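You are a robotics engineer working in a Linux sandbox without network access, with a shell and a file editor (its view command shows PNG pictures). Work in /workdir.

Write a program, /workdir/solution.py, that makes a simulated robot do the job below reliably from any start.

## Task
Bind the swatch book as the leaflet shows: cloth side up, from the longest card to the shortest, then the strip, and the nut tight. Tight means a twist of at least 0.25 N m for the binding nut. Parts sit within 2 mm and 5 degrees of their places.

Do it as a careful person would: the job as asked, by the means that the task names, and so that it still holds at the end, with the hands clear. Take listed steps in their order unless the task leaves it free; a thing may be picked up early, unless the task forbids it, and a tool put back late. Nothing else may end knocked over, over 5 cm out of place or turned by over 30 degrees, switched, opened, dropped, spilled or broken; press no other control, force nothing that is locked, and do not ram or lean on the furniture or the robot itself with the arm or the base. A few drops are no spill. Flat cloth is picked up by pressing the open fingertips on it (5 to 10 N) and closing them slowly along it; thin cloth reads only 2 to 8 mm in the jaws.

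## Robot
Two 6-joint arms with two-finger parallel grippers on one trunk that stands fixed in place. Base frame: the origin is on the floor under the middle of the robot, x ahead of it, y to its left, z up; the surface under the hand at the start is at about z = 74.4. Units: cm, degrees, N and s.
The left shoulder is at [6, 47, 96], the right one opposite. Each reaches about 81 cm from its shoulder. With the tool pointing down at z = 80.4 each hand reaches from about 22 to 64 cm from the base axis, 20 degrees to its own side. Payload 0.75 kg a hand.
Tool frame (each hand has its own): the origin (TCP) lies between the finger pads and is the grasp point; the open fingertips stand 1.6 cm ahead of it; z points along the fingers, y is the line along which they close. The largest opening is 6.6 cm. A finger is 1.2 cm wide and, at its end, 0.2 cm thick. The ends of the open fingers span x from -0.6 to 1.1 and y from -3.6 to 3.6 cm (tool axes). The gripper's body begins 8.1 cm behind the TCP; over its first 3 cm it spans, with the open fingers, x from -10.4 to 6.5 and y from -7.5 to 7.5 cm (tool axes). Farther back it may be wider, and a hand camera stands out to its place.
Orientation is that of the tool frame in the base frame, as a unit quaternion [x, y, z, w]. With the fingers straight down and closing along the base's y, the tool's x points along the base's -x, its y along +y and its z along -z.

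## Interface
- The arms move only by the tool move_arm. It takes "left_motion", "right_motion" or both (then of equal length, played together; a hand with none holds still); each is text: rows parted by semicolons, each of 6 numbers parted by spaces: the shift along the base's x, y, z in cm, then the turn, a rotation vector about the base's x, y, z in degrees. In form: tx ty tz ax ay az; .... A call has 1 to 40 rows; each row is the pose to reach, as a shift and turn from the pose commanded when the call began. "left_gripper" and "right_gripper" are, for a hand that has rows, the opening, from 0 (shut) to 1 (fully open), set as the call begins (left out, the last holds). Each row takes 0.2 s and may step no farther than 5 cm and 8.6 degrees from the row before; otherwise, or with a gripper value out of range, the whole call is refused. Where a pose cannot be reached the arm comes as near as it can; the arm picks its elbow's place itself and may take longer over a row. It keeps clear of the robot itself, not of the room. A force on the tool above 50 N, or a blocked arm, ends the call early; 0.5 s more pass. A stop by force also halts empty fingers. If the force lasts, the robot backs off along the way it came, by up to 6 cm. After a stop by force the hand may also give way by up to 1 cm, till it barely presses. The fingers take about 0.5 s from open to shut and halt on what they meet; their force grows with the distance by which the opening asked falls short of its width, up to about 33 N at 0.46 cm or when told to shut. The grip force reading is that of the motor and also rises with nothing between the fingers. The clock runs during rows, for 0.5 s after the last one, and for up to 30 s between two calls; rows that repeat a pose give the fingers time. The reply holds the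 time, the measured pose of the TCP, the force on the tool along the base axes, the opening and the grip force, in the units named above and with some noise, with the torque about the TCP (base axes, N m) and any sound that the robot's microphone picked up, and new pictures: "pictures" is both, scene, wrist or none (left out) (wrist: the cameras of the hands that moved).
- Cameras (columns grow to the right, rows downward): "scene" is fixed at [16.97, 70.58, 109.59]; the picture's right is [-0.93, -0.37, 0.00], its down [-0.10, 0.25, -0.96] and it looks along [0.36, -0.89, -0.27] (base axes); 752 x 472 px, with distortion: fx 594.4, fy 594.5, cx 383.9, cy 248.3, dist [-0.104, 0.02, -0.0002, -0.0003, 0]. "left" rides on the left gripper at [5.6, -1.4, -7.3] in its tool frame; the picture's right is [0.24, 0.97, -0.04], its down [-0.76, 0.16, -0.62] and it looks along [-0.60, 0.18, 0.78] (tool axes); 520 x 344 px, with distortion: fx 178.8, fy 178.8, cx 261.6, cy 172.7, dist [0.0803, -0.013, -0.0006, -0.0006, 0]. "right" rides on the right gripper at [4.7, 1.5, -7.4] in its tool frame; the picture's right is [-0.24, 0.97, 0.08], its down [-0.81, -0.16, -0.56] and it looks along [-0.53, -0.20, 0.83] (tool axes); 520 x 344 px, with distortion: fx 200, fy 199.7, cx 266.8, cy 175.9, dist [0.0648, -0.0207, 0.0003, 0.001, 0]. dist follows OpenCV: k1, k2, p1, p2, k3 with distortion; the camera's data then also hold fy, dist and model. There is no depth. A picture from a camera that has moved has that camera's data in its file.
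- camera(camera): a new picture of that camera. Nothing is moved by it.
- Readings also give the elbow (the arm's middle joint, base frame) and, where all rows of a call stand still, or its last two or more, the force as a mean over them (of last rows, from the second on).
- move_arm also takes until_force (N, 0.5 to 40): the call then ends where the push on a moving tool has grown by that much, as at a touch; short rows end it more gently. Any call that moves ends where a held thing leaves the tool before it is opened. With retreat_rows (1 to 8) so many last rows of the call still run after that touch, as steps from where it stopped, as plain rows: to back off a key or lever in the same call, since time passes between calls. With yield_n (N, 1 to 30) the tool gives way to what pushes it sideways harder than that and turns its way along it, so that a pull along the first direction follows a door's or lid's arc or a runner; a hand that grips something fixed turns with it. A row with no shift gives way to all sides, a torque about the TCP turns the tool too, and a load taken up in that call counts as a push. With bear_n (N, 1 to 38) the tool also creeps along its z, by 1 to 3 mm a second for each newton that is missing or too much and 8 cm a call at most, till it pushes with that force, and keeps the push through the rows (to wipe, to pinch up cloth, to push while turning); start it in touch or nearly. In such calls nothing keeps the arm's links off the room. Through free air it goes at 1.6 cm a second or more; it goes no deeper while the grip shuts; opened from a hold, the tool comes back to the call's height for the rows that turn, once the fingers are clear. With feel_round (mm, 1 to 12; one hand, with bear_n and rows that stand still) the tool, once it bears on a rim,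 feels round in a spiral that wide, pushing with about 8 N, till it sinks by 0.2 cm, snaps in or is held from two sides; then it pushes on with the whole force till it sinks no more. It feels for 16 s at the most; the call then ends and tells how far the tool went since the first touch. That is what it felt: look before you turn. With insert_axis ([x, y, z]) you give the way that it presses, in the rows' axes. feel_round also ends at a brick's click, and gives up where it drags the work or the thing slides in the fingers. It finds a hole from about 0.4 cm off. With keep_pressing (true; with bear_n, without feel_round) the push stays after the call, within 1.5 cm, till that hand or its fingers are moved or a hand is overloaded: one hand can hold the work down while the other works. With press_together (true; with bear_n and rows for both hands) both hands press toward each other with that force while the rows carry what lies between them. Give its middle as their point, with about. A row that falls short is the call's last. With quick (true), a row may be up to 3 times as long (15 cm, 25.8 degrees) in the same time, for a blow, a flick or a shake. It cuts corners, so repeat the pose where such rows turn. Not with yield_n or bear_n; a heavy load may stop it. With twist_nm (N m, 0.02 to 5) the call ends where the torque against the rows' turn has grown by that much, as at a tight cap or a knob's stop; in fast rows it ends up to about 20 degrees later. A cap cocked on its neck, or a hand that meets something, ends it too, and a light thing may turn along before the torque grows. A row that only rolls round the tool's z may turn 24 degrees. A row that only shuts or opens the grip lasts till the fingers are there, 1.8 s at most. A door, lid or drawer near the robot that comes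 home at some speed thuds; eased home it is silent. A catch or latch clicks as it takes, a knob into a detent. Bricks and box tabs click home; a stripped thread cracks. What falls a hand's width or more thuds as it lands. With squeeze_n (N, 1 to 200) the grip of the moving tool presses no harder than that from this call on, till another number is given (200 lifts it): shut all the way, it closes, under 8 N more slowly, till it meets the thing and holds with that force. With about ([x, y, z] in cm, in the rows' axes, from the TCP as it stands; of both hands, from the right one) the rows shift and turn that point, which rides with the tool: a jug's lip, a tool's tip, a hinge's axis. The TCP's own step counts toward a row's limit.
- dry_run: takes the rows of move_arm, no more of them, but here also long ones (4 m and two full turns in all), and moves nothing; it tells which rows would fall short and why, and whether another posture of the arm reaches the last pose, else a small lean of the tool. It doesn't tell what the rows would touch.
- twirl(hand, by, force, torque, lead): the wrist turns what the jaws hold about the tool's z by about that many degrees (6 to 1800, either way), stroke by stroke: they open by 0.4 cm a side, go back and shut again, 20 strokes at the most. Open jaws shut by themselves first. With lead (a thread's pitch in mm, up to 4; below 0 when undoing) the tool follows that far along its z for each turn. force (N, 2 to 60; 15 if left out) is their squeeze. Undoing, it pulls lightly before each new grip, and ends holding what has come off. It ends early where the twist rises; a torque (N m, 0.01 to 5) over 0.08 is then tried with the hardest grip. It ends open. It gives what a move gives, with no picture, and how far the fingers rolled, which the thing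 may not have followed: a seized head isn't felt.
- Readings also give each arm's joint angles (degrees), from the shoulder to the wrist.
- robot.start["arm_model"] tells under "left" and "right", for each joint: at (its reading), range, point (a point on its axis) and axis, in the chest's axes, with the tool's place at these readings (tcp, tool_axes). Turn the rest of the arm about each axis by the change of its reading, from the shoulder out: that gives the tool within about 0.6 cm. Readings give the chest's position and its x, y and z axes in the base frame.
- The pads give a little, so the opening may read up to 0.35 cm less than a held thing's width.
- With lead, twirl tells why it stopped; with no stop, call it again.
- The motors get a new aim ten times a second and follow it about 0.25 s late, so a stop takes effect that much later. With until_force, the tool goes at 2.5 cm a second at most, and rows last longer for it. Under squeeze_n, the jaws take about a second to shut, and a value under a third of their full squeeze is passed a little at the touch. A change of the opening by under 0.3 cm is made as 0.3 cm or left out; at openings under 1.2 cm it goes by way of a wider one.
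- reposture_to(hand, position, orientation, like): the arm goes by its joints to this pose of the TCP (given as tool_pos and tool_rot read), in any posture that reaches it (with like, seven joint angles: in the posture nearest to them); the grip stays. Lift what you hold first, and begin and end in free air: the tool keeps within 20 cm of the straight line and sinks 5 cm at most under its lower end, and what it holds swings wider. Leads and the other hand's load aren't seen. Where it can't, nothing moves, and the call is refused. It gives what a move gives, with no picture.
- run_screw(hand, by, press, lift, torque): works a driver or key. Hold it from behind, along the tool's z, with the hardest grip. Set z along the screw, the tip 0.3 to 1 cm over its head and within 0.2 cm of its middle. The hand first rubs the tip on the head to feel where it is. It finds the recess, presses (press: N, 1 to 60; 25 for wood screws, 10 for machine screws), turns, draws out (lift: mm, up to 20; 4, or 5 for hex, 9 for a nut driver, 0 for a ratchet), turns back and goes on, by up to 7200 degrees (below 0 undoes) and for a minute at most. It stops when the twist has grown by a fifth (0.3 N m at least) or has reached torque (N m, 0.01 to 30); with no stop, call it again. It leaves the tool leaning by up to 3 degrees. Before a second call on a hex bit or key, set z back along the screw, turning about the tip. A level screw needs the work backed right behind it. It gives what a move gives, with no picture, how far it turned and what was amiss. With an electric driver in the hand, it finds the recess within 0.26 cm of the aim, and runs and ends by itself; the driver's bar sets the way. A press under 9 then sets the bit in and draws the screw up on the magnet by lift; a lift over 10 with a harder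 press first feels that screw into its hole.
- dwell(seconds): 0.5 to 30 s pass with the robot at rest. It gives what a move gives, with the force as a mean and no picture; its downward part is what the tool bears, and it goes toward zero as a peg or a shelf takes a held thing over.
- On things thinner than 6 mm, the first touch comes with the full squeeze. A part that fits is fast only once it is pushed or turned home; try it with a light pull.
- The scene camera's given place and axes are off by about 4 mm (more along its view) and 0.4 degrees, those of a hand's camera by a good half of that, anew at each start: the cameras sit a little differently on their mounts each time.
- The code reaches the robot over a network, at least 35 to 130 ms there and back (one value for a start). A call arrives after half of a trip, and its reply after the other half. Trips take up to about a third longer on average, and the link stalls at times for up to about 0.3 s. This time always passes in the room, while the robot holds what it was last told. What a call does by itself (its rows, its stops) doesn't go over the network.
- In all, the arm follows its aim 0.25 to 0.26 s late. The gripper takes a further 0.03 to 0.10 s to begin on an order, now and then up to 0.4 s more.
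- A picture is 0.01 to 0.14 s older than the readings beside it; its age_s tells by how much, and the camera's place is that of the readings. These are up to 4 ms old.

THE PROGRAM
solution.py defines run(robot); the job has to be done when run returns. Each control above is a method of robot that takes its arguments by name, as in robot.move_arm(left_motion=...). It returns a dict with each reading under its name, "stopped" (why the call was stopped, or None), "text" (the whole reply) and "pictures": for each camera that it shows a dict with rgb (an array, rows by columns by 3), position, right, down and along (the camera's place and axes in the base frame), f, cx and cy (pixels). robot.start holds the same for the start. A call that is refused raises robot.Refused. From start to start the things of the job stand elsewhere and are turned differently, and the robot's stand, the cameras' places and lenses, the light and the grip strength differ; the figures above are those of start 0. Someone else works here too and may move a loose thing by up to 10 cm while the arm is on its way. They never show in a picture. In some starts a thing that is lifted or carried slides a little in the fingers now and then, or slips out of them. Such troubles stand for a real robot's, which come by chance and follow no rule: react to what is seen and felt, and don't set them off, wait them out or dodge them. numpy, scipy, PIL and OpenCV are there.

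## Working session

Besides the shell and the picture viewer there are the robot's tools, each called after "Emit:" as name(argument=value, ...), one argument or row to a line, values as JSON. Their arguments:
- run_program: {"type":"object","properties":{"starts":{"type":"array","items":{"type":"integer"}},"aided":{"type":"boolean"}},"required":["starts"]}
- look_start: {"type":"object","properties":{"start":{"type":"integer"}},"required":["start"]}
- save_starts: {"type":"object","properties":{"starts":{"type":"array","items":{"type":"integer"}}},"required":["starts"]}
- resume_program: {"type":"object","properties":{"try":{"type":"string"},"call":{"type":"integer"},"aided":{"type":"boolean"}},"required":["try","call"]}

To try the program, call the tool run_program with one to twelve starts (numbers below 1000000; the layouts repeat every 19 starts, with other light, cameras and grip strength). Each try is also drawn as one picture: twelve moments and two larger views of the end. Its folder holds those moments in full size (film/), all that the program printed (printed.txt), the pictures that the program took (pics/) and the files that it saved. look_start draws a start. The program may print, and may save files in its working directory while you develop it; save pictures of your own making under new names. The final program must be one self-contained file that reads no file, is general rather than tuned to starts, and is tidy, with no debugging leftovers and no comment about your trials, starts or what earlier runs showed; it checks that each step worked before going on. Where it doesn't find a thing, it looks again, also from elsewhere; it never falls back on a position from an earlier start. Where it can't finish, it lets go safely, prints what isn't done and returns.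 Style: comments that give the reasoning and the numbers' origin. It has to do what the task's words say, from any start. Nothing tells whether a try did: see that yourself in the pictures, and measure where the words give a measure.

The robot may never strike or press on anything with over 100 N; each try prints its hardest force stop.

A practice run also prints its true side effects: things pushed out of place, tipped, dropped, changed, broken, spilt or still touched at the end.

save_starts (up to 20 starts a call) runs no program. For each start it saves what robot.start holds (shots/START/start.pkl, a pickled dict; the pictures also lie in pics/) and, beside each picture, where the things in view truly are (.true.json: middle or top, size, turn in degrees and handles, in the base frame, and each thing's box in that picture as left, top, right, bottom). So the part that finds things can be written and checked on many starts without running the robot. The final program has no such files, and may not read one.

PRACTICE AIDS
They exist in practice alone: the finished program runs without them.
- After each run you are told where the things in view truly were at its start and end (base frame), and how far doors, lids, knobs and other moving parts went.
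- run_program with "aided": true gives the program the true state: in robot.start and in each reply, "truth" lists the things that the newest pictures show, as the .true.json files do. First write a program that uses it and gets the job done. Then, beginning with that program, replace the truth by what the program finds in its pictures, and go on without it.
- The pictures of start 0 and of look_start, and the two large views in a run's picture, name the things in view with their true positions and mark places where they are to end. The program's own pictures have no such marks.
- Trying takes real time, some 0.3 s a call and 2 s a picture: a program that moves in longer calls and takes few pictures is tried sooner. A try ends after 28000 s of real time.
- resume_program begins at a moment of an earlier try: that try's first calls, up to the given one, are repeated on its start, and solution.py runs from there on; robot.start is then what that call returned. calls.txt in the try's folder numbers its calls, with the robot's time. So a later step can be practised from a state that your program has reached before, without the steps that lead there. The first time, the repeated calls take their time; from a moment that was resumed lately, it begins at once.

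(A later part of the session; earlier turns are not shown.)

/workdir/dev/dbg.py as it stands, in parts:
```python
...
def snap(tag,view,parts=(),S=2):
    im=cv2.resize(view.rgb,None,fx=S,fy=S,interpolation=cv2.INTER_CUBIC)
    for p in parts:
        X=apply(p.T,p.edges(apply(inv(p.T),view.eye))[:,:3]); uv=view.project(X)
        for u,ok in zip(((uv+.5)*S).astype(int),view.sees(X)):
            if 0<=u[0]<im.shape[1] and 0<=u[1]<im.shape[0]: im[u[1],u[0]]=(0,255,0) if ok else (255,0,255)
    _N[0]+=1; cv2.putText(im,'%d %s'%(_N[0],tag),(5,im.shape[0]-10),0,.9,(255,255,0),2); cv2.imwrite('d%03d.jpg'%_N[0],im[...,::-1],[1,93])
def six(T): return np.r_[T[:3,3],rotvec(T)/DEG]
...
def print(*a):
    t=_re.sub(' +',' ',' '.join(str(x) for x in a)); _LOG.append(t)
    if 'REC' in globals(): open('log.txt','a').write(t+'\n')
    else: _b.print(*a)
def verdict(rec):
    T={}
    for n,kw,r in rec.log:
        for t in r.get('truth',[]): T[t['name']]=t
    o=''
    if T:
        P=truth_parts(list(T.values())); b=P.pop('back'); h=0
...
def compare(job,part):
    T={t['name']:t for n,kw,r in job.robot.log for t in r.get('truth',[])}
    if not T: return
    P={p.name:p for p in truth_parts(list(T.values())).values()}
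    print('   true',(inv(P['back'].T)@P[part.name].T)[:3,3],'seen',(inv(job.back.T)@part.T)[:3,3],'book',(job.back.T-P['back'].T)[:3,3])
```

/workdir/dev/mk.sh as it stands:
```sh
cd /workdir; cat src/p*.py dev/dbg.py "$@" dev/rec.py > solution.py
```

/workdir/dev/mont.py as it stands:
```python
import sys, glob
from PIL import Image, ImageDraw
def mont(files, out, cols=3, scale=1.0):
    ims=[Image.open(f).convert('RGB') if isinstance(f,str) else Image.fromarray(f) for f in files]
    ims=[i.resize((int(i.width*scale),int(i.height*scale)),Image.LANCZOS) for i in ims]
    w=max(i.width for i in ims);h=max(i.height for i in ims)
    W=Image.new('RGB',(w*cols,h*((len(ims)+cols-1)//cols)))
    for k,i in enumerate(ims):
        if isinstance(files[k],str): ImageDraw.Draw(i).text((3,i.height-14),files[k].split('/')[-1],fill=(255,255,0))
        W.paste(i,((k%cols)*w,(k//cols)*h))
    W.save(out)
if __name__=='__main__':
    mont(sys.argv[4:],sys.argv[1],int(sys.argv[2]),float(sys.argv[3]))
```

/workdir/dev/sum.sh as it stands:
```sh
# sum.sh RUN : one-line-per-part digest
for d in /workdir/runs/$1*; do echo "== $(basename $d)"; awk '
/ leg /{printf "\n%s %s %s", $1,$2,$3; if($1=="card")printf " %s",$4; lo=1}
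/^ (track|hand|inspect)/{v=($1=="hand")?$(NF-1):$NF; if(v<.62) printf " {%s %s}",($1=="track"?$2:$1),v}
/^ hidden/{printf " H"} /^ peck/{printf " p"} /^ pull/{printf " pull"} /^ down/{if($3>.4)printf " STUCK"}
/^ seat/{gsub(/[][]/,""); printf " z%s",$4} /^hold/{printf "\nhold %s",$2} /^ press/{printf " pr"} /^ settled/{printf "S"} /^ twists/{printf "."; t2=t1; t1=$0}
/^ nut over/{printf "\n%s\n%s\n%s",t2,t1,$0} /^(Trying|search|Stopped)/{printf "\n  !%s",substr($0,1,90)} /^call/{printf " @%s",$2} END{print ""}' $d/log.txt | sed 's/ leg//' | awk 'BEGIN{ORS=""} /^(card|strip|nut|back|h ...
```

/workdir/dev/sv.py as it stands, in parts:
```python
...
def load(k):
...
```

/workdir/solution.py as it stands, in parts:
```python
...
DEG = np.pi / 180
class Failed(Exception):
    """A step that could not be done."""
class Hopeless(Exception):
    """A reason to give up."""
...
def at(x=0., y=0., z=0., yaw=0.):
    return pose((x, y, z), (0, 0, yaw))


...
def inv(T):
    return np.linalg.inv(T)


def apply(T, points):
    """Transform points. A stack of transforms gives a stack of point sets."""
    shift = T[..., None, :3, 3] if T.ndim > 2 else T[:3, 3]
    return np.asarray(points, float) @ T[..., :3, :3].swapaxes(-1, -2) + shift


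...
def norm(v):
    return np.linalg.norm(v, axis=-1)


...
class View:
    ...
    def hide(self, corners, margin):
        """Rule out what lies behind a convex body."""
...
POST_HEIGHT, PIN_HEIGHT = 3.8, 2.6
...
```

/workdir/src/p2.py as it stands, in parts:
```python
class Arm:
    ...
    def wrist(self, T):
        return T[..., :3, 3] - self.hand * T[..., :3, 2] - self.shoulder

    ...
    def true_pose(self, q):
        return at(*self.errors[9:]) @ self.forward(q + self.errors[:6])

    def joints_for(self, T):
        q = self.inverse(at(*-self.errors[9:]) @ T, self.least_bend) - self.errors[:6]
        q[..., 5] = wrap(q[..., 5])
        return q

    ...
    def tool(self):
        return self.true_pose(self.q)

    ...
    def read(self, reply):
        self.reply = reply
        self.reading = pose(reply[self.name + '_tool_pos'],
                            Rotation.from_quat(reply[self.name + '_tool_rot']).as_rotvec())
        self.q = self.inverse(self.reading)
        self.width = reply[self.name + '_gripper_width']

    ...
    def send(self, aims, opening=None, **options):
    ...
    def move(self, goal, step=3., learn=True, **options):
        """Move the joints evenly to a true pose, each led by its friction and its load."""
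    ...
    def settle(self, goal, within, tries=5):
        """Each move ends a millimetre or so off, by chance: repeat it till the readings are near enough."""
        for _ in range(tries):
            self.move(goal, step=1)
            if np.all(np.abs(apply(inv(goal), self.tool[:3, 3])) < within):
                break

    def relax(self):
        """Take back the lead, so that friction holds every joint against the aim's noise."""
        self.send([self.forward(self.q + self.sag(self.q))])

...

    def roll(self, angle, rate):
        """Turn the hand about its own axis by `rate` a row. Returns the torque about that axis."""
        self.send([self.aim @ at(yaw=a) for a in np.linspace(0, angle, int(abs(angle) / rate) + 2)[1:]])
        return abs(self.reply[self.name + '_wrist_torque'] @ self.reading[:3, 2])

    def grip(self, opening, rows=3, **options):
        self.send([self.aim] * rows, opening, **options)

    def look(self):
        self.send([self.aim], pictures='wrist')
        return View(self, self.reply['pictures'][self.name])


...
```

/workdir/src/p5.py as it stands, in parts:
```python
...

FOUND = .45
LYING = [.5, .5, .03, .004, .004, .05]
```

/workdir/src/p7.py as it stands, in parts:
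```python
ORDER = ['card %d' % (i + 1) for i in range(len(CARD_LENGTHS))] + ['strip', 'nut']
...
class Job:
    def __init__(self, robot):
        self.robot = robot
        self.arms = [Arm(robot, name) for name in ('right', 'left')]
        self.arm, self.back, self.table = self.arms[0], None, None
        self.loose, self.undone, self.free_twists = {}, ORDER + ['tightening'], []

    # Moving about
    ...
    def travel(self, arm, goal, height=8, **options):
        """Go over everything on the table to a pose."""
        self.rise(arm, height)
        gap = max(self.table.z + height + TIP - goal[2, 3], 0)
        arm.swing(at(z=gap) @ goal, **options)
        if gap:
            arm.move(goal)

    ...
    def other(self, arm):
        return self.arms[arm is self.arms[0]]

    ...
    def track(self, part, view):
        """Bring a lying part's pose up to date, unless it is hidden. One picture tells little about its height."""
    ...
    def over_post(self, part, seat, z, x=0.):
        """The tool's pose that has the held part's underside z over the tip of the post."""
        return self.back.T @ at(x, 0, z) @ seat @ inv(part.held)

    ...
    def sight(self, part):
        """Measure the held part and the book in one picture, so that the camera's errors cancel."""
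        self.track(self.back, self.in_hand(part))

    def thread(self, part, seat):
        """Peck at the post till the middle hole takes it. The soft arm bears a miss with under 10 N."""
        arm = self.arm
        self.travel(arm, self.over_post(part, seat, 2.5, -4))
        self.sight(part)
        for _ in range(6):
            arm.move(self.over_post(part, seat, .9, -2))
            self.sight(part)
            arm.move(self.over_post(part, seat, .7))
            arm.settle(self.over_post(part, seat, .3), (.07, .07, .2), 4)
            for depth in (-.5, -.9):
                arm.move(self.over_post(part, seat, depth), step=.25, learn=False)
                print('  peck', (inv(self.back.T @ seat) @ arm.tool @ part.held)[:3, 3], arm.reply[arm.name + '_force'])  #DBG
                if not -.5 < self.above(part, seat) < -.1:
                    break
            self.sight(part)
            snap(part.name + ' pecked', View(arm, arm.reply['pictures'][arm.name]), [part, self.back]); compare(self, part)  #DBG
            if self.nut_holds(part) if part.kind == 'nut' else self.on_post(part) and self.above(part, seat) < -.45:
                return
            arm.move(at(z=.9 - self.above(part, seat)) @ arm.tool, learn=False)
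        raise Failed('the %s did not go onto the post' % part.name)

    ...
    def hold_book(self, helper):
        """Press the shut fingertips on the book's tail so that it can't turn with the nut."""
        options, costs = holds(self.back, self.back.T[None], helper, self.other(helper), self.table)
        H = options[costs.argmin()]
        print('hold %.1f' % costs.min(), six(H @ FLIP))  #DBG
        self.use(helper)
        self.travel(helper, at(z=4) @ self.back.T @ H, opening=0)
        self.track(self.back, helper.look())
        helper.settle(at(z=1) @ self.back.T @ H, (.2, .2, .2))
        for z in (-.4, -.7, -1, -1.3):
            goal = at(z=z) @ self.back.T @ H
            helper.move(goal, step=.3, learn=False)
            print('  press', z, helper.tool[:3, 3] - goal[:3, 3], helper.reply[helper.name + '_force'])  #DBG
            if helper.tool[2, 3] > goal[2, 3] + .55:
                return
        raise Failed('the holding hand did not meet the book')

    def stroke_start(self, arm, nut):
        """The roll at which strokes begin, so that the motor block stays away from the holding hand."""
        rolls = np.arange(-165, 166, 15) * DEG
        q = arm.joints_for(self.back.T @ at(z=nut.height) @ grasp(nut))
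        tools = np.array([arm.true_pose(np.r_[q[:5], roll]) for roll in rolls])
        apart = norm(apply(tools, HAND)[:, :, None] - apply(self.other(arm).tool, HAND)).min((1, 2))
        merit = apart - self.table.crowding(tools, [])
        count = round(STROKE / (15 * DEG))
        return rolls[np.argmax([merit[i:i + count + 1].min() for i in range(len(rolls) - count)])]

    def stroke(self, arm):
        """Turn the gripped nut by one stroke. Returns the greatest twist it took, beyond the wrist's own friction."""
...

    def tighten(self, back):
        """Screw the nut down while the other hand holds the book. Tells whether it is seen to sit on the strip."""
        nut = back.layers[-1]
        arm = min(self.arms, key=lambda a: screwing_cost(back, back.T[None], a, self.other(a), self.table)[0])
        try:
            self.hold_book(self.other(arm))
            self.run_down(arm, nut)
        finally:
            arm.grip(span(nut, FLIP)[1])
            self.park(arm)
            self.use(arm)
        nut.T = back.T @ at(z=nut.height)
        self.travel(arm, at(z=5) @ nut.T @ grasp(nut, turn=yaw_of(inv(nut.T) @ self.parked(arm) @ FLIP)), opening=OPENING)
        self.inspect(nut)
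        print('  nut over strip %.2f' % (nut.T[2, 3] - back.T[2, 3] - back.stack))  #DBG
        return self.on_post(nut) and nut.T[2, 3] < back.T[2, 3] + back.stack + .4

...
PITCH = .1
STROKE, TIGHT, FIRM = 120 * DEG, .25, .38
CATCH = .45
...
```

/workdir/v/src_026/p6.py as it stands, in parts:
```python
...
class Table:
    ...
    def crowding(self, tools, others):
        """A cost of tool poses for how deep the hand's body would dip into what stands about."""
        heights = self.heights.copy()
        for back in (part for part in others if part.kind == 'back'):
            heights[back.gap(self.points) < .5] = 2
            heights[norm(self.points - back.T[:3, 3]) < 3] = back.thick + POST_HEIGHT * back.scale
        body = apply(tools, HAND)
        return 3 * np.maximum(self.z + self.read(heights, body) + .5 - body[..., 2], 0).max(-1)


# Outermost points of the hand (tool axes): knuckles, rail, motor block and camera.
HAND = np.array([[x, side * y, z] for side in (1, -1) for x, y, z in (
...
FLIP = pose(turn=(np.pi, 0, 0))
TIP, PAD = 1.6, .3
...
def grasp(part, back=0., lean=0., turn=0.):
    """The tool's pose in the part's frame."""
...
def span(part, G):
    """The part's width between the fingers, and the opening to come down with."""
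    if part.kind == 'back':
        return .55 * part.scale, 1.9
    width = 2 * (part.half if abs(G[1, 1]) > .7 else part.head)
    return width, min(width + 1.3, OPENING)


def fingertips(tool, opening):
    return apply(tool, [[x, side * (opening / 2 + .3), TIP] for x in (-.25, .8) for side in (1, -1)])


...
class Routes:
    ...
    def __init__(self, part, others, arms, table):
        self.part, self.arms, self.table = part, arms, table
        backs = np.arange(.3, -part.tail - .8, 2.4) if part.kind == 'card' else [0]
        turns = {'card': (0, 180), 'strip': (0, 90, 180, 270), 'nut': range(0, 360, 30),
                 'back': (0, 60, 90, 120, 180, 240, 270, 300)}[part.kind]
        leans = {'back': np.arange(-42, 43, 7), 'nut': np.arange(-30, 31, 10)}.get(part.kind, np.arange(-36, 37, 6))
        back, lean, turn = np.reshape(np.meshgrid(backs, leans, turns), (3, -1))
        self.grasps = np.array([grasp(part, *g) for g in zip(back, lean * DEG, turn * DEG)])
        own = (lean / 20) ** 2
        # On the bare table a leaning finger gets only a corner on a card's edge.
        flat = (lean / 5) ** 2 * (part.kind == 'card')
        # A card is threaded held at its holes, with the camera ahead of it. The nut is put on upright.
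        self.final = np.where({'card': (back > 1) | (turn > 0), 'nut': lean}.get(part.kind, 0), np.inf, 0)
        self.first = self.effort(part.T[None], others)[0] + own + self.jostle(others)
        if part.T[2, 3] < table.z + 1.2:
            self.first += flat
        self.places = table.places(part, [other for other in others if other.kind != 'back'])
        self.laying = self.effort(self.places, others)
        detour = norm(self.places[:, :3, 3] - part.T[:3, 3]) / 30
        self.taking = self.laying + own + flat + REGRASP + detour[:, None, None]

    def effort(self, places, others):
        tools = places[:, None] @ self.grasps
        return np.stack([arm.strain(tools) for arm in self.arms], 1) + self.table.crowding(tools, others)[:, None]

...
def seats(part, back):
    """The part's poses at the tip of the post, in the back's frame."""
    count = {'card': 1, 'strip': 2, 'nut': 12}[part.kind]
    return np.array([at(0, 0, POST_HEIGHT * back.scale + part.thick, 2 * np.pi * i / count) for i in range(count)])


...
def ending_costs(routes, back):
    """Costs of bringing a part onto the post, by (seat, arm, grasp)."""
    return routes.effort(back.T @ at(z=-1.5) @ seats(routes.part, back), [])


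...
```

```bash
cd /workdir && python3 - <<'E'
import pickle,numpy as np
L=pickle.load(open('runs/027_start4/log.pkl','rb'))
for i in range(84,150):
    n,kw,r=L[i]
    rows=kw.get('left_motion','').split(';')
    T={t['name']:t for t in r.get('truth',[])} if r['pictures'] else {}
    g=[t['centre'] for k,t in T.items() if k.startswith('green')]
    print(i,len(rows),rows[-1][:26],r['left_tool_pos'],r['left_joint angles'],r['left_force'],g)
E
```

```text
84 4  -0.0825 0.1949 2.1020 0.4 [53.6, 5.03, 83.31] [44.7, 53.5, 0.0, 50.6, -12.6, 56.9, 30.8] [0.6, -0.8, -6.2] []
85 7  -9.8299 -5.5377 -0.7814 0 [44.24, -0.53, 83.18] [50.8, 45.6, 0.0, 66.0, 1.5, 46.4, -5.4] [10.2, -12.2, -4.2] []
86 7  -11.5405 -1.4549 -0.0381  [32.98, -2.01, 83.68] [56.7, 37.2, 0.0, 81.1, 18.3, 43.8, -45.8] [7.5, -11.6, -3.6] []
87 2  -0.1669 0.2150 -3.6293 1. [32.86, -2.0, 81.65] [56.8, 39.1, 0.0, 82.0, 19.6, 41.1, -47.5] [1.7, -0.9, 2.7] []
88 1 0.0000 0.0000 0.0000 0.000 [32.87, -2.01, 81.6] [56.8, 39.1, 0.0, 82.1, 19.7, 40.9, -47.5] [0.9, -1.5, 3.0] [[32.7, -8.7, 80.5]]
89 2  0.7730 2.0648 -0.1436 0.8 [32.91, 0.04, 79.93] [55.8, 38.9, 0.0, 85.7, 18.7, 39.7, -48.7] [6.2, -10.4, -5.2] []
90 1 0.0000 0.0000 0.0000 0.000 [32.88, 0.04, 79.95] [55.8, 38.8, 0.0, 85.8, 18.8, 39.7, -49.1] [6.1, -11.2, -4.9] [[32.7, -6.6, 78.6]]
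91 2  -0.0638 2.0777 -0.3759 -2 [33.05, 2.18, 79.72] [53.9, 35.8, 0.0, 93.0, 24.0, 34.5, -55.6] [6.3, -9.4, -5.3] []
92 2  -0.7837 0.0207 -1.8052 1. [32.76, 2.09, 79.32] [54.1, 36.1, 0.0, 93.4, 24.7, 33.7, -56.3] [2.2, -0.2, 3.4] []
93 5  0.5934 0.1675 -0.6585 -0. [32.76, 1.93, 79.11] [54.1, 36.4, 0.0, 93.4, 25.9, 33.3, -57.5] [-4.4, 5.3, 9.9] []
94 1 0.0000 0.0000 0.0000 0.000 [32.77, 1.92, 79.11] [54.1, 36.4, 0.0, 93.4, 25.9, 33.2, -57.5] [-4.2, 4.7, 9.2] [[32.6, -4.8, 78.1]]
95 2  0.1877 -0.9524 3.1930 -2. [32.79, 1.82, 79.99] [54.0, 35.7, 0.0, 92.7, 25.1, 34.9, -56.5] [0.5, 0.3, -5.3] []
96 2  -0.3682 -1.8065 -1.3661 1 [32.89, -0.1, 80.04] [55.3, 38.1, 0.0, 87.9, 23.0, 36.7, -52.9] [-5.8, 8.1, 1.4] []
97 1 0.0000 0.0000 0.0000 -0.00 [32.91, -0.15, 80.04] [55.4, 38.1, 0.0, 87.9, 22.8, 36.4, -52.6] [-3.2, 5.3, 3.0] [[32.7, -6.9, 79.0]]
98 2  0.4707 2.3762 0.6468 -0.6 [33.06, 1.89, 79.75] [54.0, 35.9, 0.0, 92.7, 24.3, 34.2, -55.7] [6.3, -8.8, -4.7] []
99 2  -0.6238 0.1102 -1.8113 1. [32.87, 2.02, 79.22] [54.0, 36.4, 0.0, 93.0, 24.9, 33.8, -56.7] [-1.5, 2.5, 1.9] []
100 2  0.5895 -0.7830 1.9506 -1. [32.9, 1.83, 79.45] [54.0, 36.4, 0.0, 92.6, 25.1, 34.2, -56.8] [-0.6, -0.6, -6.0] []
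101 2  -0.2236 0.5371 -0.5851 0. [32.93, 1.86, 79.44] [54.0, 36.4, 0.0, 92.6, 24.9, 34.2, -56.3] [4.6, -7.1, -4.4] []
102 6  -0.2363 0.2996 -2.1484 1. [33.12, 1.74, 79.1] [54.0, 36.7, 0.0, 93.0, 25.6, 32.5, -57.2] [-0.8, 0.9, 8.8] []
103 1 0.0000 0.0000 0.0000 -0.00 [33.13, 1.73, 79.1] [54.0, 36.7, 0.0, 93.0, 25.6, 32.5, -57.2] [0.7, 0.5, 9.2] [[33.0, -5.0, 78.2]]
104 2  0.7543 -0.9001 3.3295 -2. [33.17, 1.66, 80.07] [54.0, 35.6, 0.0, 93.0, 25.2, 33.3, -56.4] [0.6, -0.4, -5.0] []
105 2  -0.6279 -1.7972 -1.3790 1 [32.93, -0.26, 80.09] [55.5, 38.1, 0.0, 87.9, 22.9, 36.0, -52.7] [-5.1, 8.0, 2.8] []
106 1 0.0000 0.0000 0.0000 -0.00 [32.94, -0.27, 80.07] [55.5, 38.1, 0.0, 87.8, 22.7, 36.1, -52.6] [-4.9, 8.9, 3.1] [[32.8, -7.0, 79.1]]
107 2  0.4399 2.4021 0.6651 -0.6 [33.18, 1.76, 79.8] [53.9, 36.2, 0.0, 92.2, 24.4, 34.5, -55.8] [5.9, -8.3, -4.6] []
108 2  -0.7661 0.0459 -1.8667 1. [32.98, 1.79, 79.37] [54.0, 36.5, 0.0, 92.7, 25.3, 33.7, -56.8] [1.0, -1.7, 3.3] []
109 6  0.4791 -0.3121 -0.3867 -0 [33.14, 1.58, 79.13] [54.0, 36.9, 0.0, 92.7, 25.9, 32.6, -57.3] [-5.1, 6.8, 8.0] []
110 1 0.0000 0.0000 0.0000 0.000 [33.15, 1.57, 79.13] [54.0, 36.9, 0.0, 92.7, 25.9, 32.6, -57.3] [-5.7, 7.3, 9.0] [[33.0, -5.1, 78.2]]
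111 2  0.4907 -0.5068 3.0019 -1. [33.2, 1.43, 80.11] [54.0, 35.9, 0.0, 92.3, 25.3, 33.8, -56.3] [1.2, -1.6, -6.7] []
112 2  -0.5764 -1.7859 -1.4218 1 [32.96, -0.41, 80.02] [55.5, 38.3, 0.0, 87.7, 23.5, 35.8, -53.3] [-5.6, 8.6, 1.8] []
113 1 0.0000 0.0000 0.0000 0.000 [32.96, -0.46, 80.0] [55.5, 38.4, 0.0, 87.5, 23.5, 35.9, -53.2] [-6.0, 9.3, 1.6] [[32.8, -7.2, 79.0]]
114 2  0.4480 2.3841 0.6789 -0.6 [33.17, 1.63, 79.77] [53.9, 36.4, 0.0, 92.0, 25.3, 34.4, -56.6] [7.0, -9.0, -4.4] []
115 2  -0.7392 0.0478 -1.8899 1. [32.91, 1.71, 79.14] [54.1, 36.8, 0.0, 92.5, 25.5, 33.6, -57.1] [-1.9, 3.8, 3.7] []
116 2  1.0936 -0.5318 2.0726 -1. [33.1, 1.45, 79.52] [54.0, 36.8, 0.0, 91.7, 25.4, 34.4, -56.8] [0.7, -1.3, -6.2] []
117 2  -0.3826 0.4388 -0.5897 0. [33.14, 1.55, 79.44] [54.0, 36.7, 0.0, 92.2, 25.5, 33.6, -56.9] [5.7, -9.0, -4.7] []
118 6  -0.0045 -0.1776 -1.7786 0 [33.3, 1.35, 79.12] [54.0, 37.2, 0.0, 92.1, 26.1, 32.6, -57.7] [-5.2, 6.2, 8.4] []
119 1 0.0000 0.0000 0.0000 -0.00 [33.31, 1.35, 79.12] [54.0, 37.2, 0.0, 92.1, 26.1, 32.6, -57.7] [-5.4, 6.0, 7.6] [[33.1, -5.4, 78.2]]
120 2  0.3451 -0.5838 2.9367 -1. [33.45, 1.33, 80.03] [54.0, 36.2, 0.0, 92.0, 25.0, 33.3, -56.3] [-0.4, 1.1, -5.7] []
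121 2  -0.5801 -1.7609 -1.4423 1 [33.11, -0.67, 80.02] [55.5, 38.8, 0.0, 86.7, 23.1, 36.4, -52.8] [-5.7, 8.8, 1.8] []
122 1 0.0000 0.0000 0.0000 -0.00 [33.13, -0.72, 80.03] [55.5, 38.9, 0.0, 86.5, 22.9, 36.5, -52.7] [-6.4, 9.0, 2.0] [[33.0, -7.4, 79.0]]
123 2  0.4173 2.3709 0.7267 -0.5 [33.32, 1.38, 79.83] [53.9, 36.6, 0.0, 91.5, 25.3, 34.4, -56.7] [6.7, -9.2, -4.9] []
124 2  -0.7199 0.0669 -1.9015 1. [33.24, 1.46, 79.35] [53.9, 37.0, 0.0, 91.7, 25.7, 33.9, -57.3] [0.5, -1.0, 3.0] []
125 2  0.4970 -0.6603 1.3107 -1. [33.33, 1.35, 79.48] [53.9, 37.1, 0.0, 91.4, 25.3, 34.0, -56.8] [-2.1, 4.5, -0.9] []
126 2  -0.1536 0.5917 -0.5280 0. [33.32, 1.43, 79.36] [53.9, 37.1, 0.0, 91.7, 25.3, 33.6, -56.8] [3.8, -5.3, -1.2] []
127 2  0.1306 -0.4765 0.4302 -0. [33.3, 1.41, 79.4] [53.9, 37.1, 0.0, 91.5, 25.3, 33.9, -57.2] [-3.0, 4.8, -2.0] []
128 6  -0.2663 0.6591 -2.0046 1. [33.32, 1.23, 79.1] [54.0, 37.5, 0.0, 91.6, 26.2, 33.2, -57.9] [-0.3, 1.3, 9.3] []
129 1 0.0000 0.0000 0.0000 -0.00 [33.33, 1.23, 79.1] [54.0, 37.5, 0.0, 91.6, 26.2, 33.1, -57.9] [-0.2, 2.0, 9.2] [[33.2, -5.5, 78.1]]
130 2  0.6474 -0.9000 3.3729 -2. [33.51, 1.22, 80.07] [53.9, 36.4, 0.0, 91.4, 25.0, 33.9, -56.5] [0.2, -0.5, -4.5] []
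131 2  -0.5210 -1.7908 -1.4473 1 [33.23, -0.77, 80.01] [55.3, 38.9, 0.0, 86.5, 23.9, 36.2, -53.8] [-5.3, 9.1, 2.2] []
132 1 0.0000 0.0000 0.0000 0.000 [33.25, -0.82, 80.02] [55.3, 39.0, 0.0, 86.4, 23.9, 36.4, -53.8] [-5.5, 8.9, 2.2] [[33.0, -7.5, 79.1]]
133 2  0.4599 2.3419 0.7588 -0.5 [33.39, 1.3, 79.81] [53.8, 36.8, 0.0, 91.3, 25.6, 34.3, -57.3] [5.3, -8.4, -5.5] []
134 2  -0.3615 -0.4311 -1.3981 0 [33.35, 1.27, 79.42] [54.0, 37.1, 0.0, 91.4, 25.6, 33.7, -57.4] [-4.8, 6.9, 4.3] []
135 6  0.4593 0.2515 -0.8121 -0. [33.45, 0.98, 79.09] [53.9, 37.8, 0.0, 91.1, 26.8, 33.0, -58.4] [-5.5, 6.5, 8.1] []
136 1 0.0000 0.0000 0.0000 0.000 [33.46, 0.96, 79.09] [53.9, 37.8, 0.0, 91.1, 26.8, 33.0, -58.4] [-5.7, 7.9, 8.8] [[33.3, -5.8, 78.2]]
137 2  0.1095 -0.6540 2.8856 -1. [33.58, 0.81, 80.09] [53.9, 36.8, 0.0, 90.9, 26.4, 33.6, -57.6] [1.6, -1.5, -6.1] []
138 3  0.0000 0.0000 0.0000 -0.0 [33.58, 0.82, 80.09] [53.9, 36.8, 0.0, 90.9, 26.4, 33.6, -57.6] [2.0, -1.4, -6.7] []
139 6  -0.0406 0.0918 5.8898 -0. [33.58, 0.83, 85.78] [53.9, 30.9, 0.0, 88.9, 22.0, 41.2, -52.1] [0.2, -0.1, -5.3] []
140 1  [33.58, 0.83, 85.81] [53.9, 30.8, 0.0, 88.9, 22.0, 41.3, -52.1] [0.8, -0.9, -6.3] []
141 1  [33.53, 0.94, 85.35] [53.9, 31.3, 0.0, 89.0, 22.0, 41.1, -52.0] [0.3, -0.7, 2.5] []
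142 7  4.1558 0.0187 0.1428 -0.4 [37.56, 1.6, 84.87] [55.5, 32.5, 0.0, 87.5, -1.7, 35.9, -0.2] [-5.0, 9.8, 0.8] []
143 7  2.1559 3.0452 -0.4184 0.1 [39.77, 4.57, 84.51] [57.1, 33.7, 0.0, 86.3, -22.8, 43.0, 49.5] [-4.2, 8.5, 1.6] []
144 7  -0.8097 3.9438 -0.4168 -0 [38.99, 8.4, 84.15] [58.7, 35.0, 0.0, 84.6, -28.6, 57.6, 85.8] [-0.9, 2.6, 0.7] []
145 7  -3.8718 3.1001 -0.4582 -0 [35.09, 11.57, 83.87] [60.4, 36.1, 0.0, 83.4, -24.1, 72.8, 117.0] [-5.2, 8.9, 1.1] []
146 4  0.1214 0.5791 -4.0604 0.7 [35.08, 11.6, 80.19] [60.4, 39.8, 0.0, 84.6, -25.0, 68.2, 119.2] [1.6, -1.5, 3.6] []
147 1 0.0000 0.0000 0.0000 -0.00 [35.08, 11.6, 80.18] [60.4, 39.8, 0.0, 84.6, -25.0, 68.2, 119.2] [1.0, -1.1, 2.6] [[39.2, 16.1, 79.2]]
148 2  0.2820 -0.5052 -2.2215 -1 [35.0, 11.45, 77.71] [60.3, 42.8, 0.0, 84.2, -24.5, 65.8, 119.6] [-4.9, 8.1, 2.9] []
149 6  0.0735 0.1039 -1.4866 0.2 [35.11, 11.5, 76.16] [60.0, 44.7, 0.0, 84.2, -24.6, 64.0, 120.3] [-5.4, 7.1, 2.7] []
```

```bash
cd /workdir && head -5 runs/027_start2/calls.txt | cut -c1-200; tail -2 runs/027_start2/calls.txt | cut -c1-200; ls -la --time-style=full-iso runs/027_start2 | awk '{print $7,$9}' | sed -n '4,60p' | cut -c1-8,19- | tr '\n' ' '; python3 - <<'E'
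import pickle,numpy as np
L=pickle.load(open('runs/027_start4/log.pkl','rb'))
t=np.array([r['clock'] for n,kw,r in L]); dt=np.diff(t)
rows=np.array([len((kw.get('left_motion') or kw.get('right_motion') or '').split(';')) for n,kw,r in L[1:]])
ex=dt-rows*.2-.5
n=520
print(t[n],rows[:n].sum()*.2,n*.5,ex[:n].sum(),sum(bool(r['pictures']) for _,_,r in L[:n]))
print([(i+1,round(e,1)) for i,e in enumerate(ex[:n]) if e>1.5])
print(np.median(ex))
E
```

```text
1 2.2 s reposture_to
2 3.8 s reposture_to
3 4.8 s move_arm
4 5.5 s move_arm
5 7.5 s move_arm
628 935.0 s move_arm
629 938.0 s move_arm
00:00:00 calls.txt 21:10:23 d001.jpg 21:10:29 d002.jpg 21:10:52 d003.jpg 21:11:00 d004.jpg 21:11:19 d005.jpg 21:11:29 d006.jpg 21:11:41 d007.jpg 21:11:49 d008.jpg 21:12:13 d009.jpg 21:12:25 d010.jpg 21:12:36 d011.jpg 21:12:44 d012.jpg 21:13:08 d013.jpg 21:13:21 d014.jpg 21:13:32 d015.jpg 21:13:41 d016.jpg 21:14:06 d017.jpg 21:14:27 d018.jpg 21:14:35 d019.jpg 21:14:43 d020.jpg 21:15:05 d021.jpg 21:15:24 d022.jpg 21:15:30 d023.jpg 21:16:02 d024.jpg 21:16:12 d025.jpg 21:16:19 d026.jpg 21:16:27 d027.jpg 21:16:50 d028.jpg 21:17:13 d029.jpg 21:17:21 d030.jpg 21:17:28 d031.jpg 21:17:48 d032.jpg 21:17:58 d033.jpg 21:18:08 d034.jpg 21:18:14 d035.jpg 21:18:35 d036.jpg 21:19:22 d037.jpg 21:19:32 d038.jpg 21:19:37 d039.jpg 21:20:05 d040.jpg 21:20:11 d041.jpg 21:20:51 d042.jpg 21:21:28 d043.jpg 21:22:38 d044.jpg 21:33:30 d045.jpg 21:45:23 d046.jpg 21:53:47 d047.jpg 21:54:12 film 00:00:00 film.png 21:53:49 log.pkl 21:53:47 log.txt 21:53:46 pics 21:53:48 printed.txt 21:08:35 solution.py 798.1 411.8 260.0 126.3 135
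[(2, np.float64(2.4)), (43, np.float64(30.1)), (162, np.float64(4.3)), (203, np.float64(1.5)), (245, np.float64(2.2)), (271, np.float64(1.6)), (310, np.float64(2.2)), (347, np.float64(1.5)), (410, np.float64(3.1)), (470, np.float64(1.7))]
0.09999999999999998
```

```bash
cd /workdir && mkdir -p v/src_027 && cp src/*.py v/src_027/ && python3 - <<'E'
import re
def sub(f,a,b):
    s=open(f).read(); assert s.count(a)==1,(f,a,s.count(a)); open(f,'w').write(s.replace(a,b))
def between(f,a,b,new):
    s=open(f).read(); i=s.index(a); j=s.index(b,i); open(f,'w').write(s[:i]+new+s[j:])
between('src/p2.py','    def roll(self','    def grip(self','''    def roll(self, angle):
        """Turn the hand about its own axis. Returns the torque about that axis."""
        self.send([self.aim @ at(yaw=a) for a in np.linspace(0, angle, int(abs(angle) / (23 * DEG)) + 2)[1:]])
        return abs(self.reply[self.name + '_wrist_torque'] @ self.reading[:3, 2])

''')
sub('src/p5.py','FOUND = .45','FOUND = .36')
sub('src/p6.py','''        return 3 * np.maximum(self.z + self.read(heights, body) + .5 - body[..., 2], 0).max(-1)
''','''        dip = np.maximum(self.z + self.read(heights, body) + .5 - body[..., 2], 0).max(-1)
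        return 3 * dip + 30 * np.maximum((PLATFORM - body[..., ::2]).min(-1), 0).max(-1)
''')
between('src/p6.py','# Outermost points of the hand','FLIP =','''# Outermost points of the hand (tool axes): knuckles, rail, motor block, camera and wrist.
HAND = np.array([[x, side * y, z] for side in (1, -1) for x, y, z in (
    (0, 5.5, -2.2), (0, 7.5, -4.3), (-2.5, 7.5, -7), (2.5, 7.5, -7), (-10.4, 2, -8.5), (-7, 2, -8.5),
    (-10.4, 2, -13.5), (6.5, 2, -6.5), (5, 2.5, -14), (0, 5.5, -14))])
# The front and top (x, z) of the robot's own platform, and the 1 cm at which the arm halts before it.
PLATFORM = np.array([19, 84.5])
''')
sub('src/p6.py','''        self.final = np.where({'card': (back > 1) | (turn > 0), 'nut': lean}.get(part.kind, 0), np.inf, 0)
''','''        barred = {'card': (back > 1) | (turn > 0), 'nut': lean}.get(part.kind, 0)
        # From a leaning hand the book is seen at a glancing angle, or not at all.
        self.final = np.where(barred, np.inf, (lean / 12) ** 2 * (part.kind != 'back'))
''')
sub('src/p6.py','''    return routes.effort(back.T @ at(z=-1.5) @ seats(routes.part, back), [])''',
'''    return routes.effort(back.T @ at(z=back.stack - POST_HEIGHT * back.scale) @ seats(routes.part, back), [])''')
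sub('src/p7.py','''        self.loose, self.undone, self.free_twists = {}, ORDER + ['tightening'], []
''','''        self.loose, self.undone = {}, ORDER + ['tightening']
        self.snug, self.frictions, self.twists = False, [], []
''')
sub('src/p7.py','''        for _ in range(6):
            arm.move(self.over_post(part, seat, .9, -2))
            self.sight(part)
            arm.move(self.over_post(part, seat, .7))
            arm.settle(self.over_post(part, seat, .3), (.07, .07, .2), 4)
            for depth in (-.5, -.9):
                arm.move(self.over_post(part, seat, depth), step=.25, learn=False)
''','''        # The camera looks along the book, so that is where it errs: later pecks try a little before and beyond.
        for x in (0, 0, .15, -.15, 0, .25, -.25):
            arm.move(self.over_post(part, seat, .9, -2))
            self.sight(part)
            arm.move(self.over_post(part, seat, .7, x))
            arm.settle(self.over_post(part, seat, .3, x), (.07, .07, .2), 4)
            for depth in (-.5, -.9):
                arm.move(self.over_post(part, seat, depth, x), step=.25, learn=False)
''')
sub('src/p7.py','''            if helper.tool[2, 3] > goal[2, 3] + .55:''','''            if .55 < helper.tool[2, 3] - goal[2, 3] < 1.3:''')
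between('src/p7.py','    def stroke_start(self','    def tighten(self','''    def stroke_starts(self, arm, nut):
        """The rolls at which long and short strokes begin. Both keep the motor block away from the holding hand."""
        step = 15 * DEG
        rolls, long, short = np.arange(-11, 12) * step, round(LONG / step), round(SHORT / step)
        q = arm.joints_for(self.back.T @ at(z=nut.height) @ grasp(nut))
        tools = np.array([arm.true_pose(np.r_[q[:5], roll]) for roll in rolls])
        apart = norm(apply(tools, HAND)[:, :, None] - apply(self.other(arm).tool, HAND)).min((1, 2))
        merit = apart - self.table.crowding(tools, [])
        i = np.argmax([merit[i:i + long + 1].min() for i in range(len(rolls) - long)])
        # A tight nut rolls out between pads that slip, unless that way lies along the book, where it is held.
        across = np.abs(tools[:, :3, 1] @ self.back.T[:3, 0])
        j = np.argmax([min(*merit[min(i, j):max(i + long, j + short) + 1], 6) - 5 * across[j + short // 2]
                       for j in range(len(rolls) - short)])
        print('  rolls', rolls[[i, j]] / DEG, merit.round(), '%.2f' % across[j + 1])  #DBG
        return rolls[i], rolls[j]

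    def round_nut(self, arm, nut, roll):
        """The tool's pose with the fingers round the nut and the wrist at this roll."""
        T = self.back.T @ at(z=nut.height)
        return T @ grasp(nut, turn=arm.joints_for(T @ grasp(nut))[5] - roll)

    def grip_nut(self, arm, nut, roll):
        helper = self.other(arm)
        arm.roll(roll - arm.q[5])
        view = arm.look()
        view.hide(np.r_[apply(helper.tool, HAND), fingertips(helper.tool, 0)], 3)
        self.track(self.back, view)
        # Strokes about one fixed axis centre a loose nut by themselves; a hand that followed it would walk the book
        # away. A snug nut is taken anew each time, with the middle of the pads.
        goal = self.round_nut(arm, nut, roll) @ at(-PAD / 2 * self.snug)
        nut.T = self.back.T @ at(z=nut.height); print('  off', apply(inv(goal), arm.tool[:3, 3]), six(self.back.T)[[0, 1, 5]]); (self.snug or not self.frictions) and snap('stroke', view, [self.back])  #DBG
        if np.any(np.abs(apply(inv(goal), arm.tool[:3, 3])) > (.15 if self.snug else .45, .45, .25)):
            arm.settle(goal, (.12, .12, .12), 4)
            arm.relax()
            print('  settled', apply(inv(goal), arm.tool[:3, 3])); compare(self, nut)  #DBG
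        arm.grip(0, 2, squeeze_n=200)
        if abs(arm.width - span(nut, FLIP)[0]) > .45:
            raise Failed('the fingers missed the nut')

    def spin(self, arm, nut):
        """A long stroke. Near the strip it goes by quarters. Returns the twist beyond the wrist's own friction."""
        steps = 1 if nut.height - nut.thick > self.back.stack - nut.thick + .4 else 4
        for _ in range(steps):
            self.frictions.append(arm.roll(LONG / steps))
            nut.height = max(nut.height - PITCH * LONG / steps / (2 * np.pi), self.back.stack)
            twist = self.frictions[-1] - np.median(self.frictions)
            if twist > SNUG:
                break
        print('  spin', np.array(self.frictions[-steps:]) - np.median(self.frictions), '%.2f' % np.median(self.frictions), arm.width)  #DBG
        return twist

    def wrench(self, arm):
        """A short stroke. Slipping pads catch and let go by turns, so its twist is that of its two best readings."""
        twists = [0]
        for _ in range(6):
            twists.append(arm.roll(SHORT / 6) - np.median(self.frictions))
            twist = np.mean(sorted(twists)[-2:])
            if twist >= FIRM:
                break
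        print('  twists', np.array(twists[1:]), arm.width, nut_angle(self.robot))  #DBG
        self.twists.append(twist)
        return twist

    def run_down(self, arm, nut):
        """Turn the nut clockwise, stroke by stroke, till it is tight."""
        (long, short), opening = self.stroke_starts(arm, nut), span(nut, FLIP)[1]
        arm.roll(long - arm.q[5])
        self.travel(arm, at(z=2.5) @ self.round_nut(arm, nut, long), opening=opening)
        while len(self.frictions) < 100 and len(self.twists) < 16:
            self.grip_nut(arm, nut, short if self.snug else long)
            self.snug = (self.wrench(arm) if self.snug else self.spin(arm, nut)) > SNUG
            arm.grip(opening, 1 + self.snug)
            # Two firm strokes prove it. Where the pads slip before that, five tight ones do.
            if sum(t >= FIRM for t in self.twists) >= 2 or sum(t >= TIGHT for t in self.twists) >= 5:
                return
        raise Hopeless('the nut does not get tight')

''')
sub('src/p7.py','nut.height - nut.thick > self.back.stack - nut.thick + .4','nut.height > self.back.stack + .4')
sub('src/p7.py','STROKE, TIGHT, FIRM = 120 * DEG, .25, .38','LONG, SHORT = 120 * DEG, 30 * DEG\nSNUG, TIGHT, FIRM = .12, .25, .38')
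sub('dev/dbg.py','''    else: _b.print(*a)
''','''    else: _b.print(*a)
    if t.startswith('call') and sum(l.startswith('Trying') for l in _LOG)>=globals().get('ABORT',6): raise RuntimeError('dev abort')
def nut_angle(robot):
    for n,kw,r in robot.log[::-1]:
        T={t['name']:t for t in r.get('truth',[])} if r['pictures'] else {}
        if 'binding nut' in T and 'swatch book back' in T: return 'angle before %d'%((T['swatch book back']['yaw']-T['binding nut']['yaw'])%360)
''')
sub('dev/sum.sh','/^ twists/{printf "."; t2=t1; t1=$0}','/^ spin/{printf "."} /^ twists/{printf "T"; t2=t1; t1=$0}')
E
grep -n "\.roll(" src/*.py; sh dev/mk.sh; python3 -c "import ast;ast.parse(open('solution.py').read())"; cat dev/rp.py
```

```text
src/p5.py:40:    return np.roll(image, -np.round(offset).astype(int), (0, 1))
src/p7.py:441:        arm.roll(roll - arm.q[5])
src/p7.py:461:            self.frictions.append(arm.roll(LONG / steps))
src/p7.py:473:            twists.append(arm.roll(SHORT / 6) - np.median(self.frictions))
src/p7.py:484:        arm.roll(long - arm.q[5])
# replay a logged run's set_up -> job (cached), views with calibration
from off import *
import os
class Replay:
    Refused=KeyError
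    def __init__(s,L): s.L=L; s.k=0; s.start=L[0][2]; s.log=[]
    def __getattr__(s,n):
        if n.startswith('__'): raise AttributeError(n)
        def f(**kw):
            s.k+=1; assert s.L[s.k][0]==n,(s.k,n,s.L[s.k][0]); return s.L[s.k][2]
        return f
def replay(d):
    L=pickle.load(open(glob.glob(f'/workdir/runs/{d}*/log.pkl')[0],'rb')); f=f'/workdir/v/job_{d}.pkl'
    job=Job(Replay(L))
    if not os.path.exists(f):
        job.set_up(); pickle.dump(([(a.errors,a.balance) for a in job.arms],job.back.__dict__,{k:p.__dict__ for k,p in job.loose.items()},job.table.__dict__),open(f,'wb'))
    E,b,lo,tb=pickle.load(open(f,'rb'))
    def mk(d): p=Part('back',1,None); p.__dict__.update(d); return p
    for a,e in zip(job.arms,E): a.errors,a.balance=e
    job.back=mk(b); job.loose={k:mk(v) for k,v in lo.items()}; job.table=Table.__new__(Table); job.table.__dict__.update(tb)
    def views(lo=0,hi=10**9):
        T={}
        for k,(n,kw,rep) in enumerate(L[:hi]):
            for t in rep.get('truth',[]): T[t['name']]=t
            if k<lo: continue
            for a in job.arms:
                if a.name+'_tool_pos' in rep: a.read(rep)
                if a.name in rep.get('pictures',{}):
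                    v=View(a,rep['pictures'][a.name]); v.call=k; v.width=a.width; v.raw=dict(T)
                    v.truth={p.name:p for p in truth_parts(list(T.values())).values()} if T else None
                    yield v
    return job,views
```

```bash
cd /workdir && cat dev/a21.py dev/sv.py dev/off.py dev/t_find.py; ls v | head -60
```

```text
from sv import *
def desc(T): return '(%.0f,%.0f,%.0f)'%(T[0,3],T[1,3],yaw_of(T)/DEG)
def gd(G): return 'l%.0f t%.0f b%.0f'%((np.pi-tilt_of(G))/DEG*np.sign(-G[2,0]),np.arctan2(G[1,0],G[0,0])/DEG,-(G@at(PAD,0,1))[0,3])
for k in range(int(sys.argv[1]),19,2):
    A,V,T,P=load(k); z=np.median(P[:,2])
    for a in A: balance_colours(a,[v for v in V if v.arm is a],z-2)
    parts={n:Part(*p) for n,p in pickle.load(open('/workdir/v/found_%d.pkl'%k,'rb')).items()}
    for p in parts.values(): p.T=level(p.T)
    t0=time.time(); table=Table(V,parts); back=parts['back']; loose=[parts[n] for n in ['card %d'%i for i in range(1,7)]+['strip','nut']]
    W=work_place(back,loose,A,table); print(k,'book',desc(back.T),'->',desc(W),'room %.1f'%table.clearance(back,W[None],loose)[0],'%.0fs'%(time.time()-t0))
    im=np.load('/workdir/v/top_%d.npy'%k).astype(float); im[table.room>0]*=[.8,1.1,.8]; im[table.heights>6]*=[1.2,.6,.6]; im=cv2.resize(np.clip(im,0,255).astype(np.uint8),None,fx=1.5,fy=1.5)
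    def draw(p,c): cv2.polylines(im,[((p.corners()[[0,2,6,4],:2]-MAP_LOW)*3)[:,::-1].astype(np.int32)],True,c); cv2.circle(im,tuple(((p.T[:2,3]-MAP_LOW)*3)[::-1].astype(int).tolist()),2,c,-1)
    out=[]
    for i,p in enumerate([back]+loose):
        if p is back and np.allclose(W,p.T): draw(p,(0,0,255)); continue
        others=loose if p is back else [back]+loose[i:]; o=p.name[-2:]+':'
        for leg in range(4):
            R=Routes(p,others,A,table); c,a,G,pl,g=R.best(R.effort(W[None],[]) if p is back else ending_costs(R,back),others)
            o+=' [%.0f %s %s]'%(c,a.name[0],gd(G))
            if pl is None: break
            p.T=pl; draw(p,(255,0,0) if p is not back else (0,255,255))
        if p is back: p.T=W; draw(p,(0,0,255))
        out.append(o.replace(' l0','').replace(' l-0','').replace(' t0','').replace(' b0','').replace(' b-0','').replace(' t-0',''))
    print('   ',' '.join(out))
    np.save('/tmp/b%d.npy'%k,im[::-1,::-1])
from off import *
import os
from lay import layout
def load(k):
    L,A,V=loadrun('02?_start%d'%(k+38)); f='/workdir/v/cal_%d.pkl'%k
    if not os.path.exists(f):
        sh=[find_fingers(a,[v for v in V if v.arm is a]) for a in A]; P=calibrate(A,V,match_views(V,76))
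        pickle.dump(([a.errors for a in A],P,sh),open(f,'wb'))
    E,P,sh=pickle.load(open(f,'rb'))
    for a,e in zip(A,E): a.errors=e
    for v in V: v.place()
    T={}
    for n,kw,r in L:
        for t in r.get('truth',[]): T[t['name'],tuple(t['centre'])]=t
    load.things=list(T.values()); load.sh=sh
    return A,V,truth_parts(load.things),P
if __name__=='__main__':
    ims=[]
    for k in range(19):
        t0=time.time(); A,V,T,P=load(k); tz=T['back'].T[2,3]-T['back'].thick
        E=np.array([fit(p.T,p.edges,V,[1,1,.5,.01,.01,.1,.03])[0][:3,3]-p.T[:3,3] for p in T.values()])
        print(k,len(P),'%.2f'%(np.median(P[:,2])-tz),np.array(load.sh),E.mean(0),E.std(0),'%.1fs'%(time.time()-t0))
        g=grid(MAP_LOW,MAP_HIGH,tz+E[:,2].mean(),3)
        C=np.array([np.where(v.sees(g)[...,None],v.colours(g),np.nan) for v in V]); ims.append(np.nan_to_num(np.nanmedian(C,0)).astype(np.uint8)[::-1,::-1])
    mont(ims,'/workdir/v/a.png',4)
import pickle,glob,sys,time
sys.path.insert(0,'/workdir/dev')
from mont import mont
for _f in sorted(glob.glob('/workdir/src/p*.py')): exec(compile(open(_f).read(),_f,'exec'))
np.set_printoptions(precision=2, suppress=True, linewidth=200)
class Fake:
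    def __init__(s,st): s.start=st
def loadrun(d):
    L=pickle.load(open(glob.glob(f'/workdir/runs/{d}*/log.pkl')[0],'rb')); r=Fake(L[0][2]); A=[Arm(r,n) for n in ('right','left')]; V=[]
    for k,(n,kw,rep) in enumerate(L):
        for a in A:
            if a.name+'_tool_pos' in rep: a.read(rep)
            if a.name in rep.get('pictures',{}): v=View(a,rep['pictures'][a.name]); v.truth=rep.get('truth'); v.call=k; v.width=a.width; V.append(v)
    return L,A,V
exec(open('/workdir/dev/dbg.py').read())
from sv import *
for k in range(int(sys.argv[1]),19,2):
    A,V,T,P=load(k); z=np.median(P[:,2]); t0=time.time()
    for a in A: balance_colours(a,[v for v in V if v.arm is a],z-2)
    back=find_back(V,z-1.5); parts=find_parts(V,z,back.scale); parts['back']=back; back.merit=0
    print(k,[round(float(parts[t.name].merit),2) if t.name in parts and norm(parts[t.name].T[:3,3]-t.T[:3,3])<.9 and (t.kind not in('card','back') or parts[t.name].T[:3,0]@t.T[:3,0]>.99) else t.name+' WRONG' for t in T.values()],'%.0fs'%(time.time()-t0))
a.png
b.png
bare_0.npy
bare_1.npy
bare_10.npy
bare_11.npy
bare_12.npy
bare_13.npy
bare_14.npy
bare_15.npy
bare_16.npy
bare_17.npy
bare_18.npy
bare_2.npy
bare_3.npy
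bare_4.npy
bare_5.npy
bare_6.npy
bare_7.npy
bare_8.npy
bare_9.npy
cal_0.pkl
cal_1.pkl
cal_10.pkl
cal_11.pkl
cal_12.pkl
cal_13.pkl
cal_14.pkl
cal_15.pkl
cal_16.pkl
cal_17.pkl
cal_18.pkl
cal_2.pkl
cal_3.pkl
cal_4.pkl
cal_5.pkl
cal_6.pkl
cal_7.pkl
cal_8.pkl
cal_9.pkl
d001.jpg
d002.jpg
found_0.pkl
found_1.pkl
found_10.pkl
found_11.pkl
found_12.pkl
found_13.pkl
found_14.pkl
found_15.pkl
found_16.pkl
found_17.pkl
found_18.pkl
found_2.pkl
found_3.pkl
found_4.pkl
found_5.pkl
found_6.pkl
found_7.pkl
found_8.pkl
```

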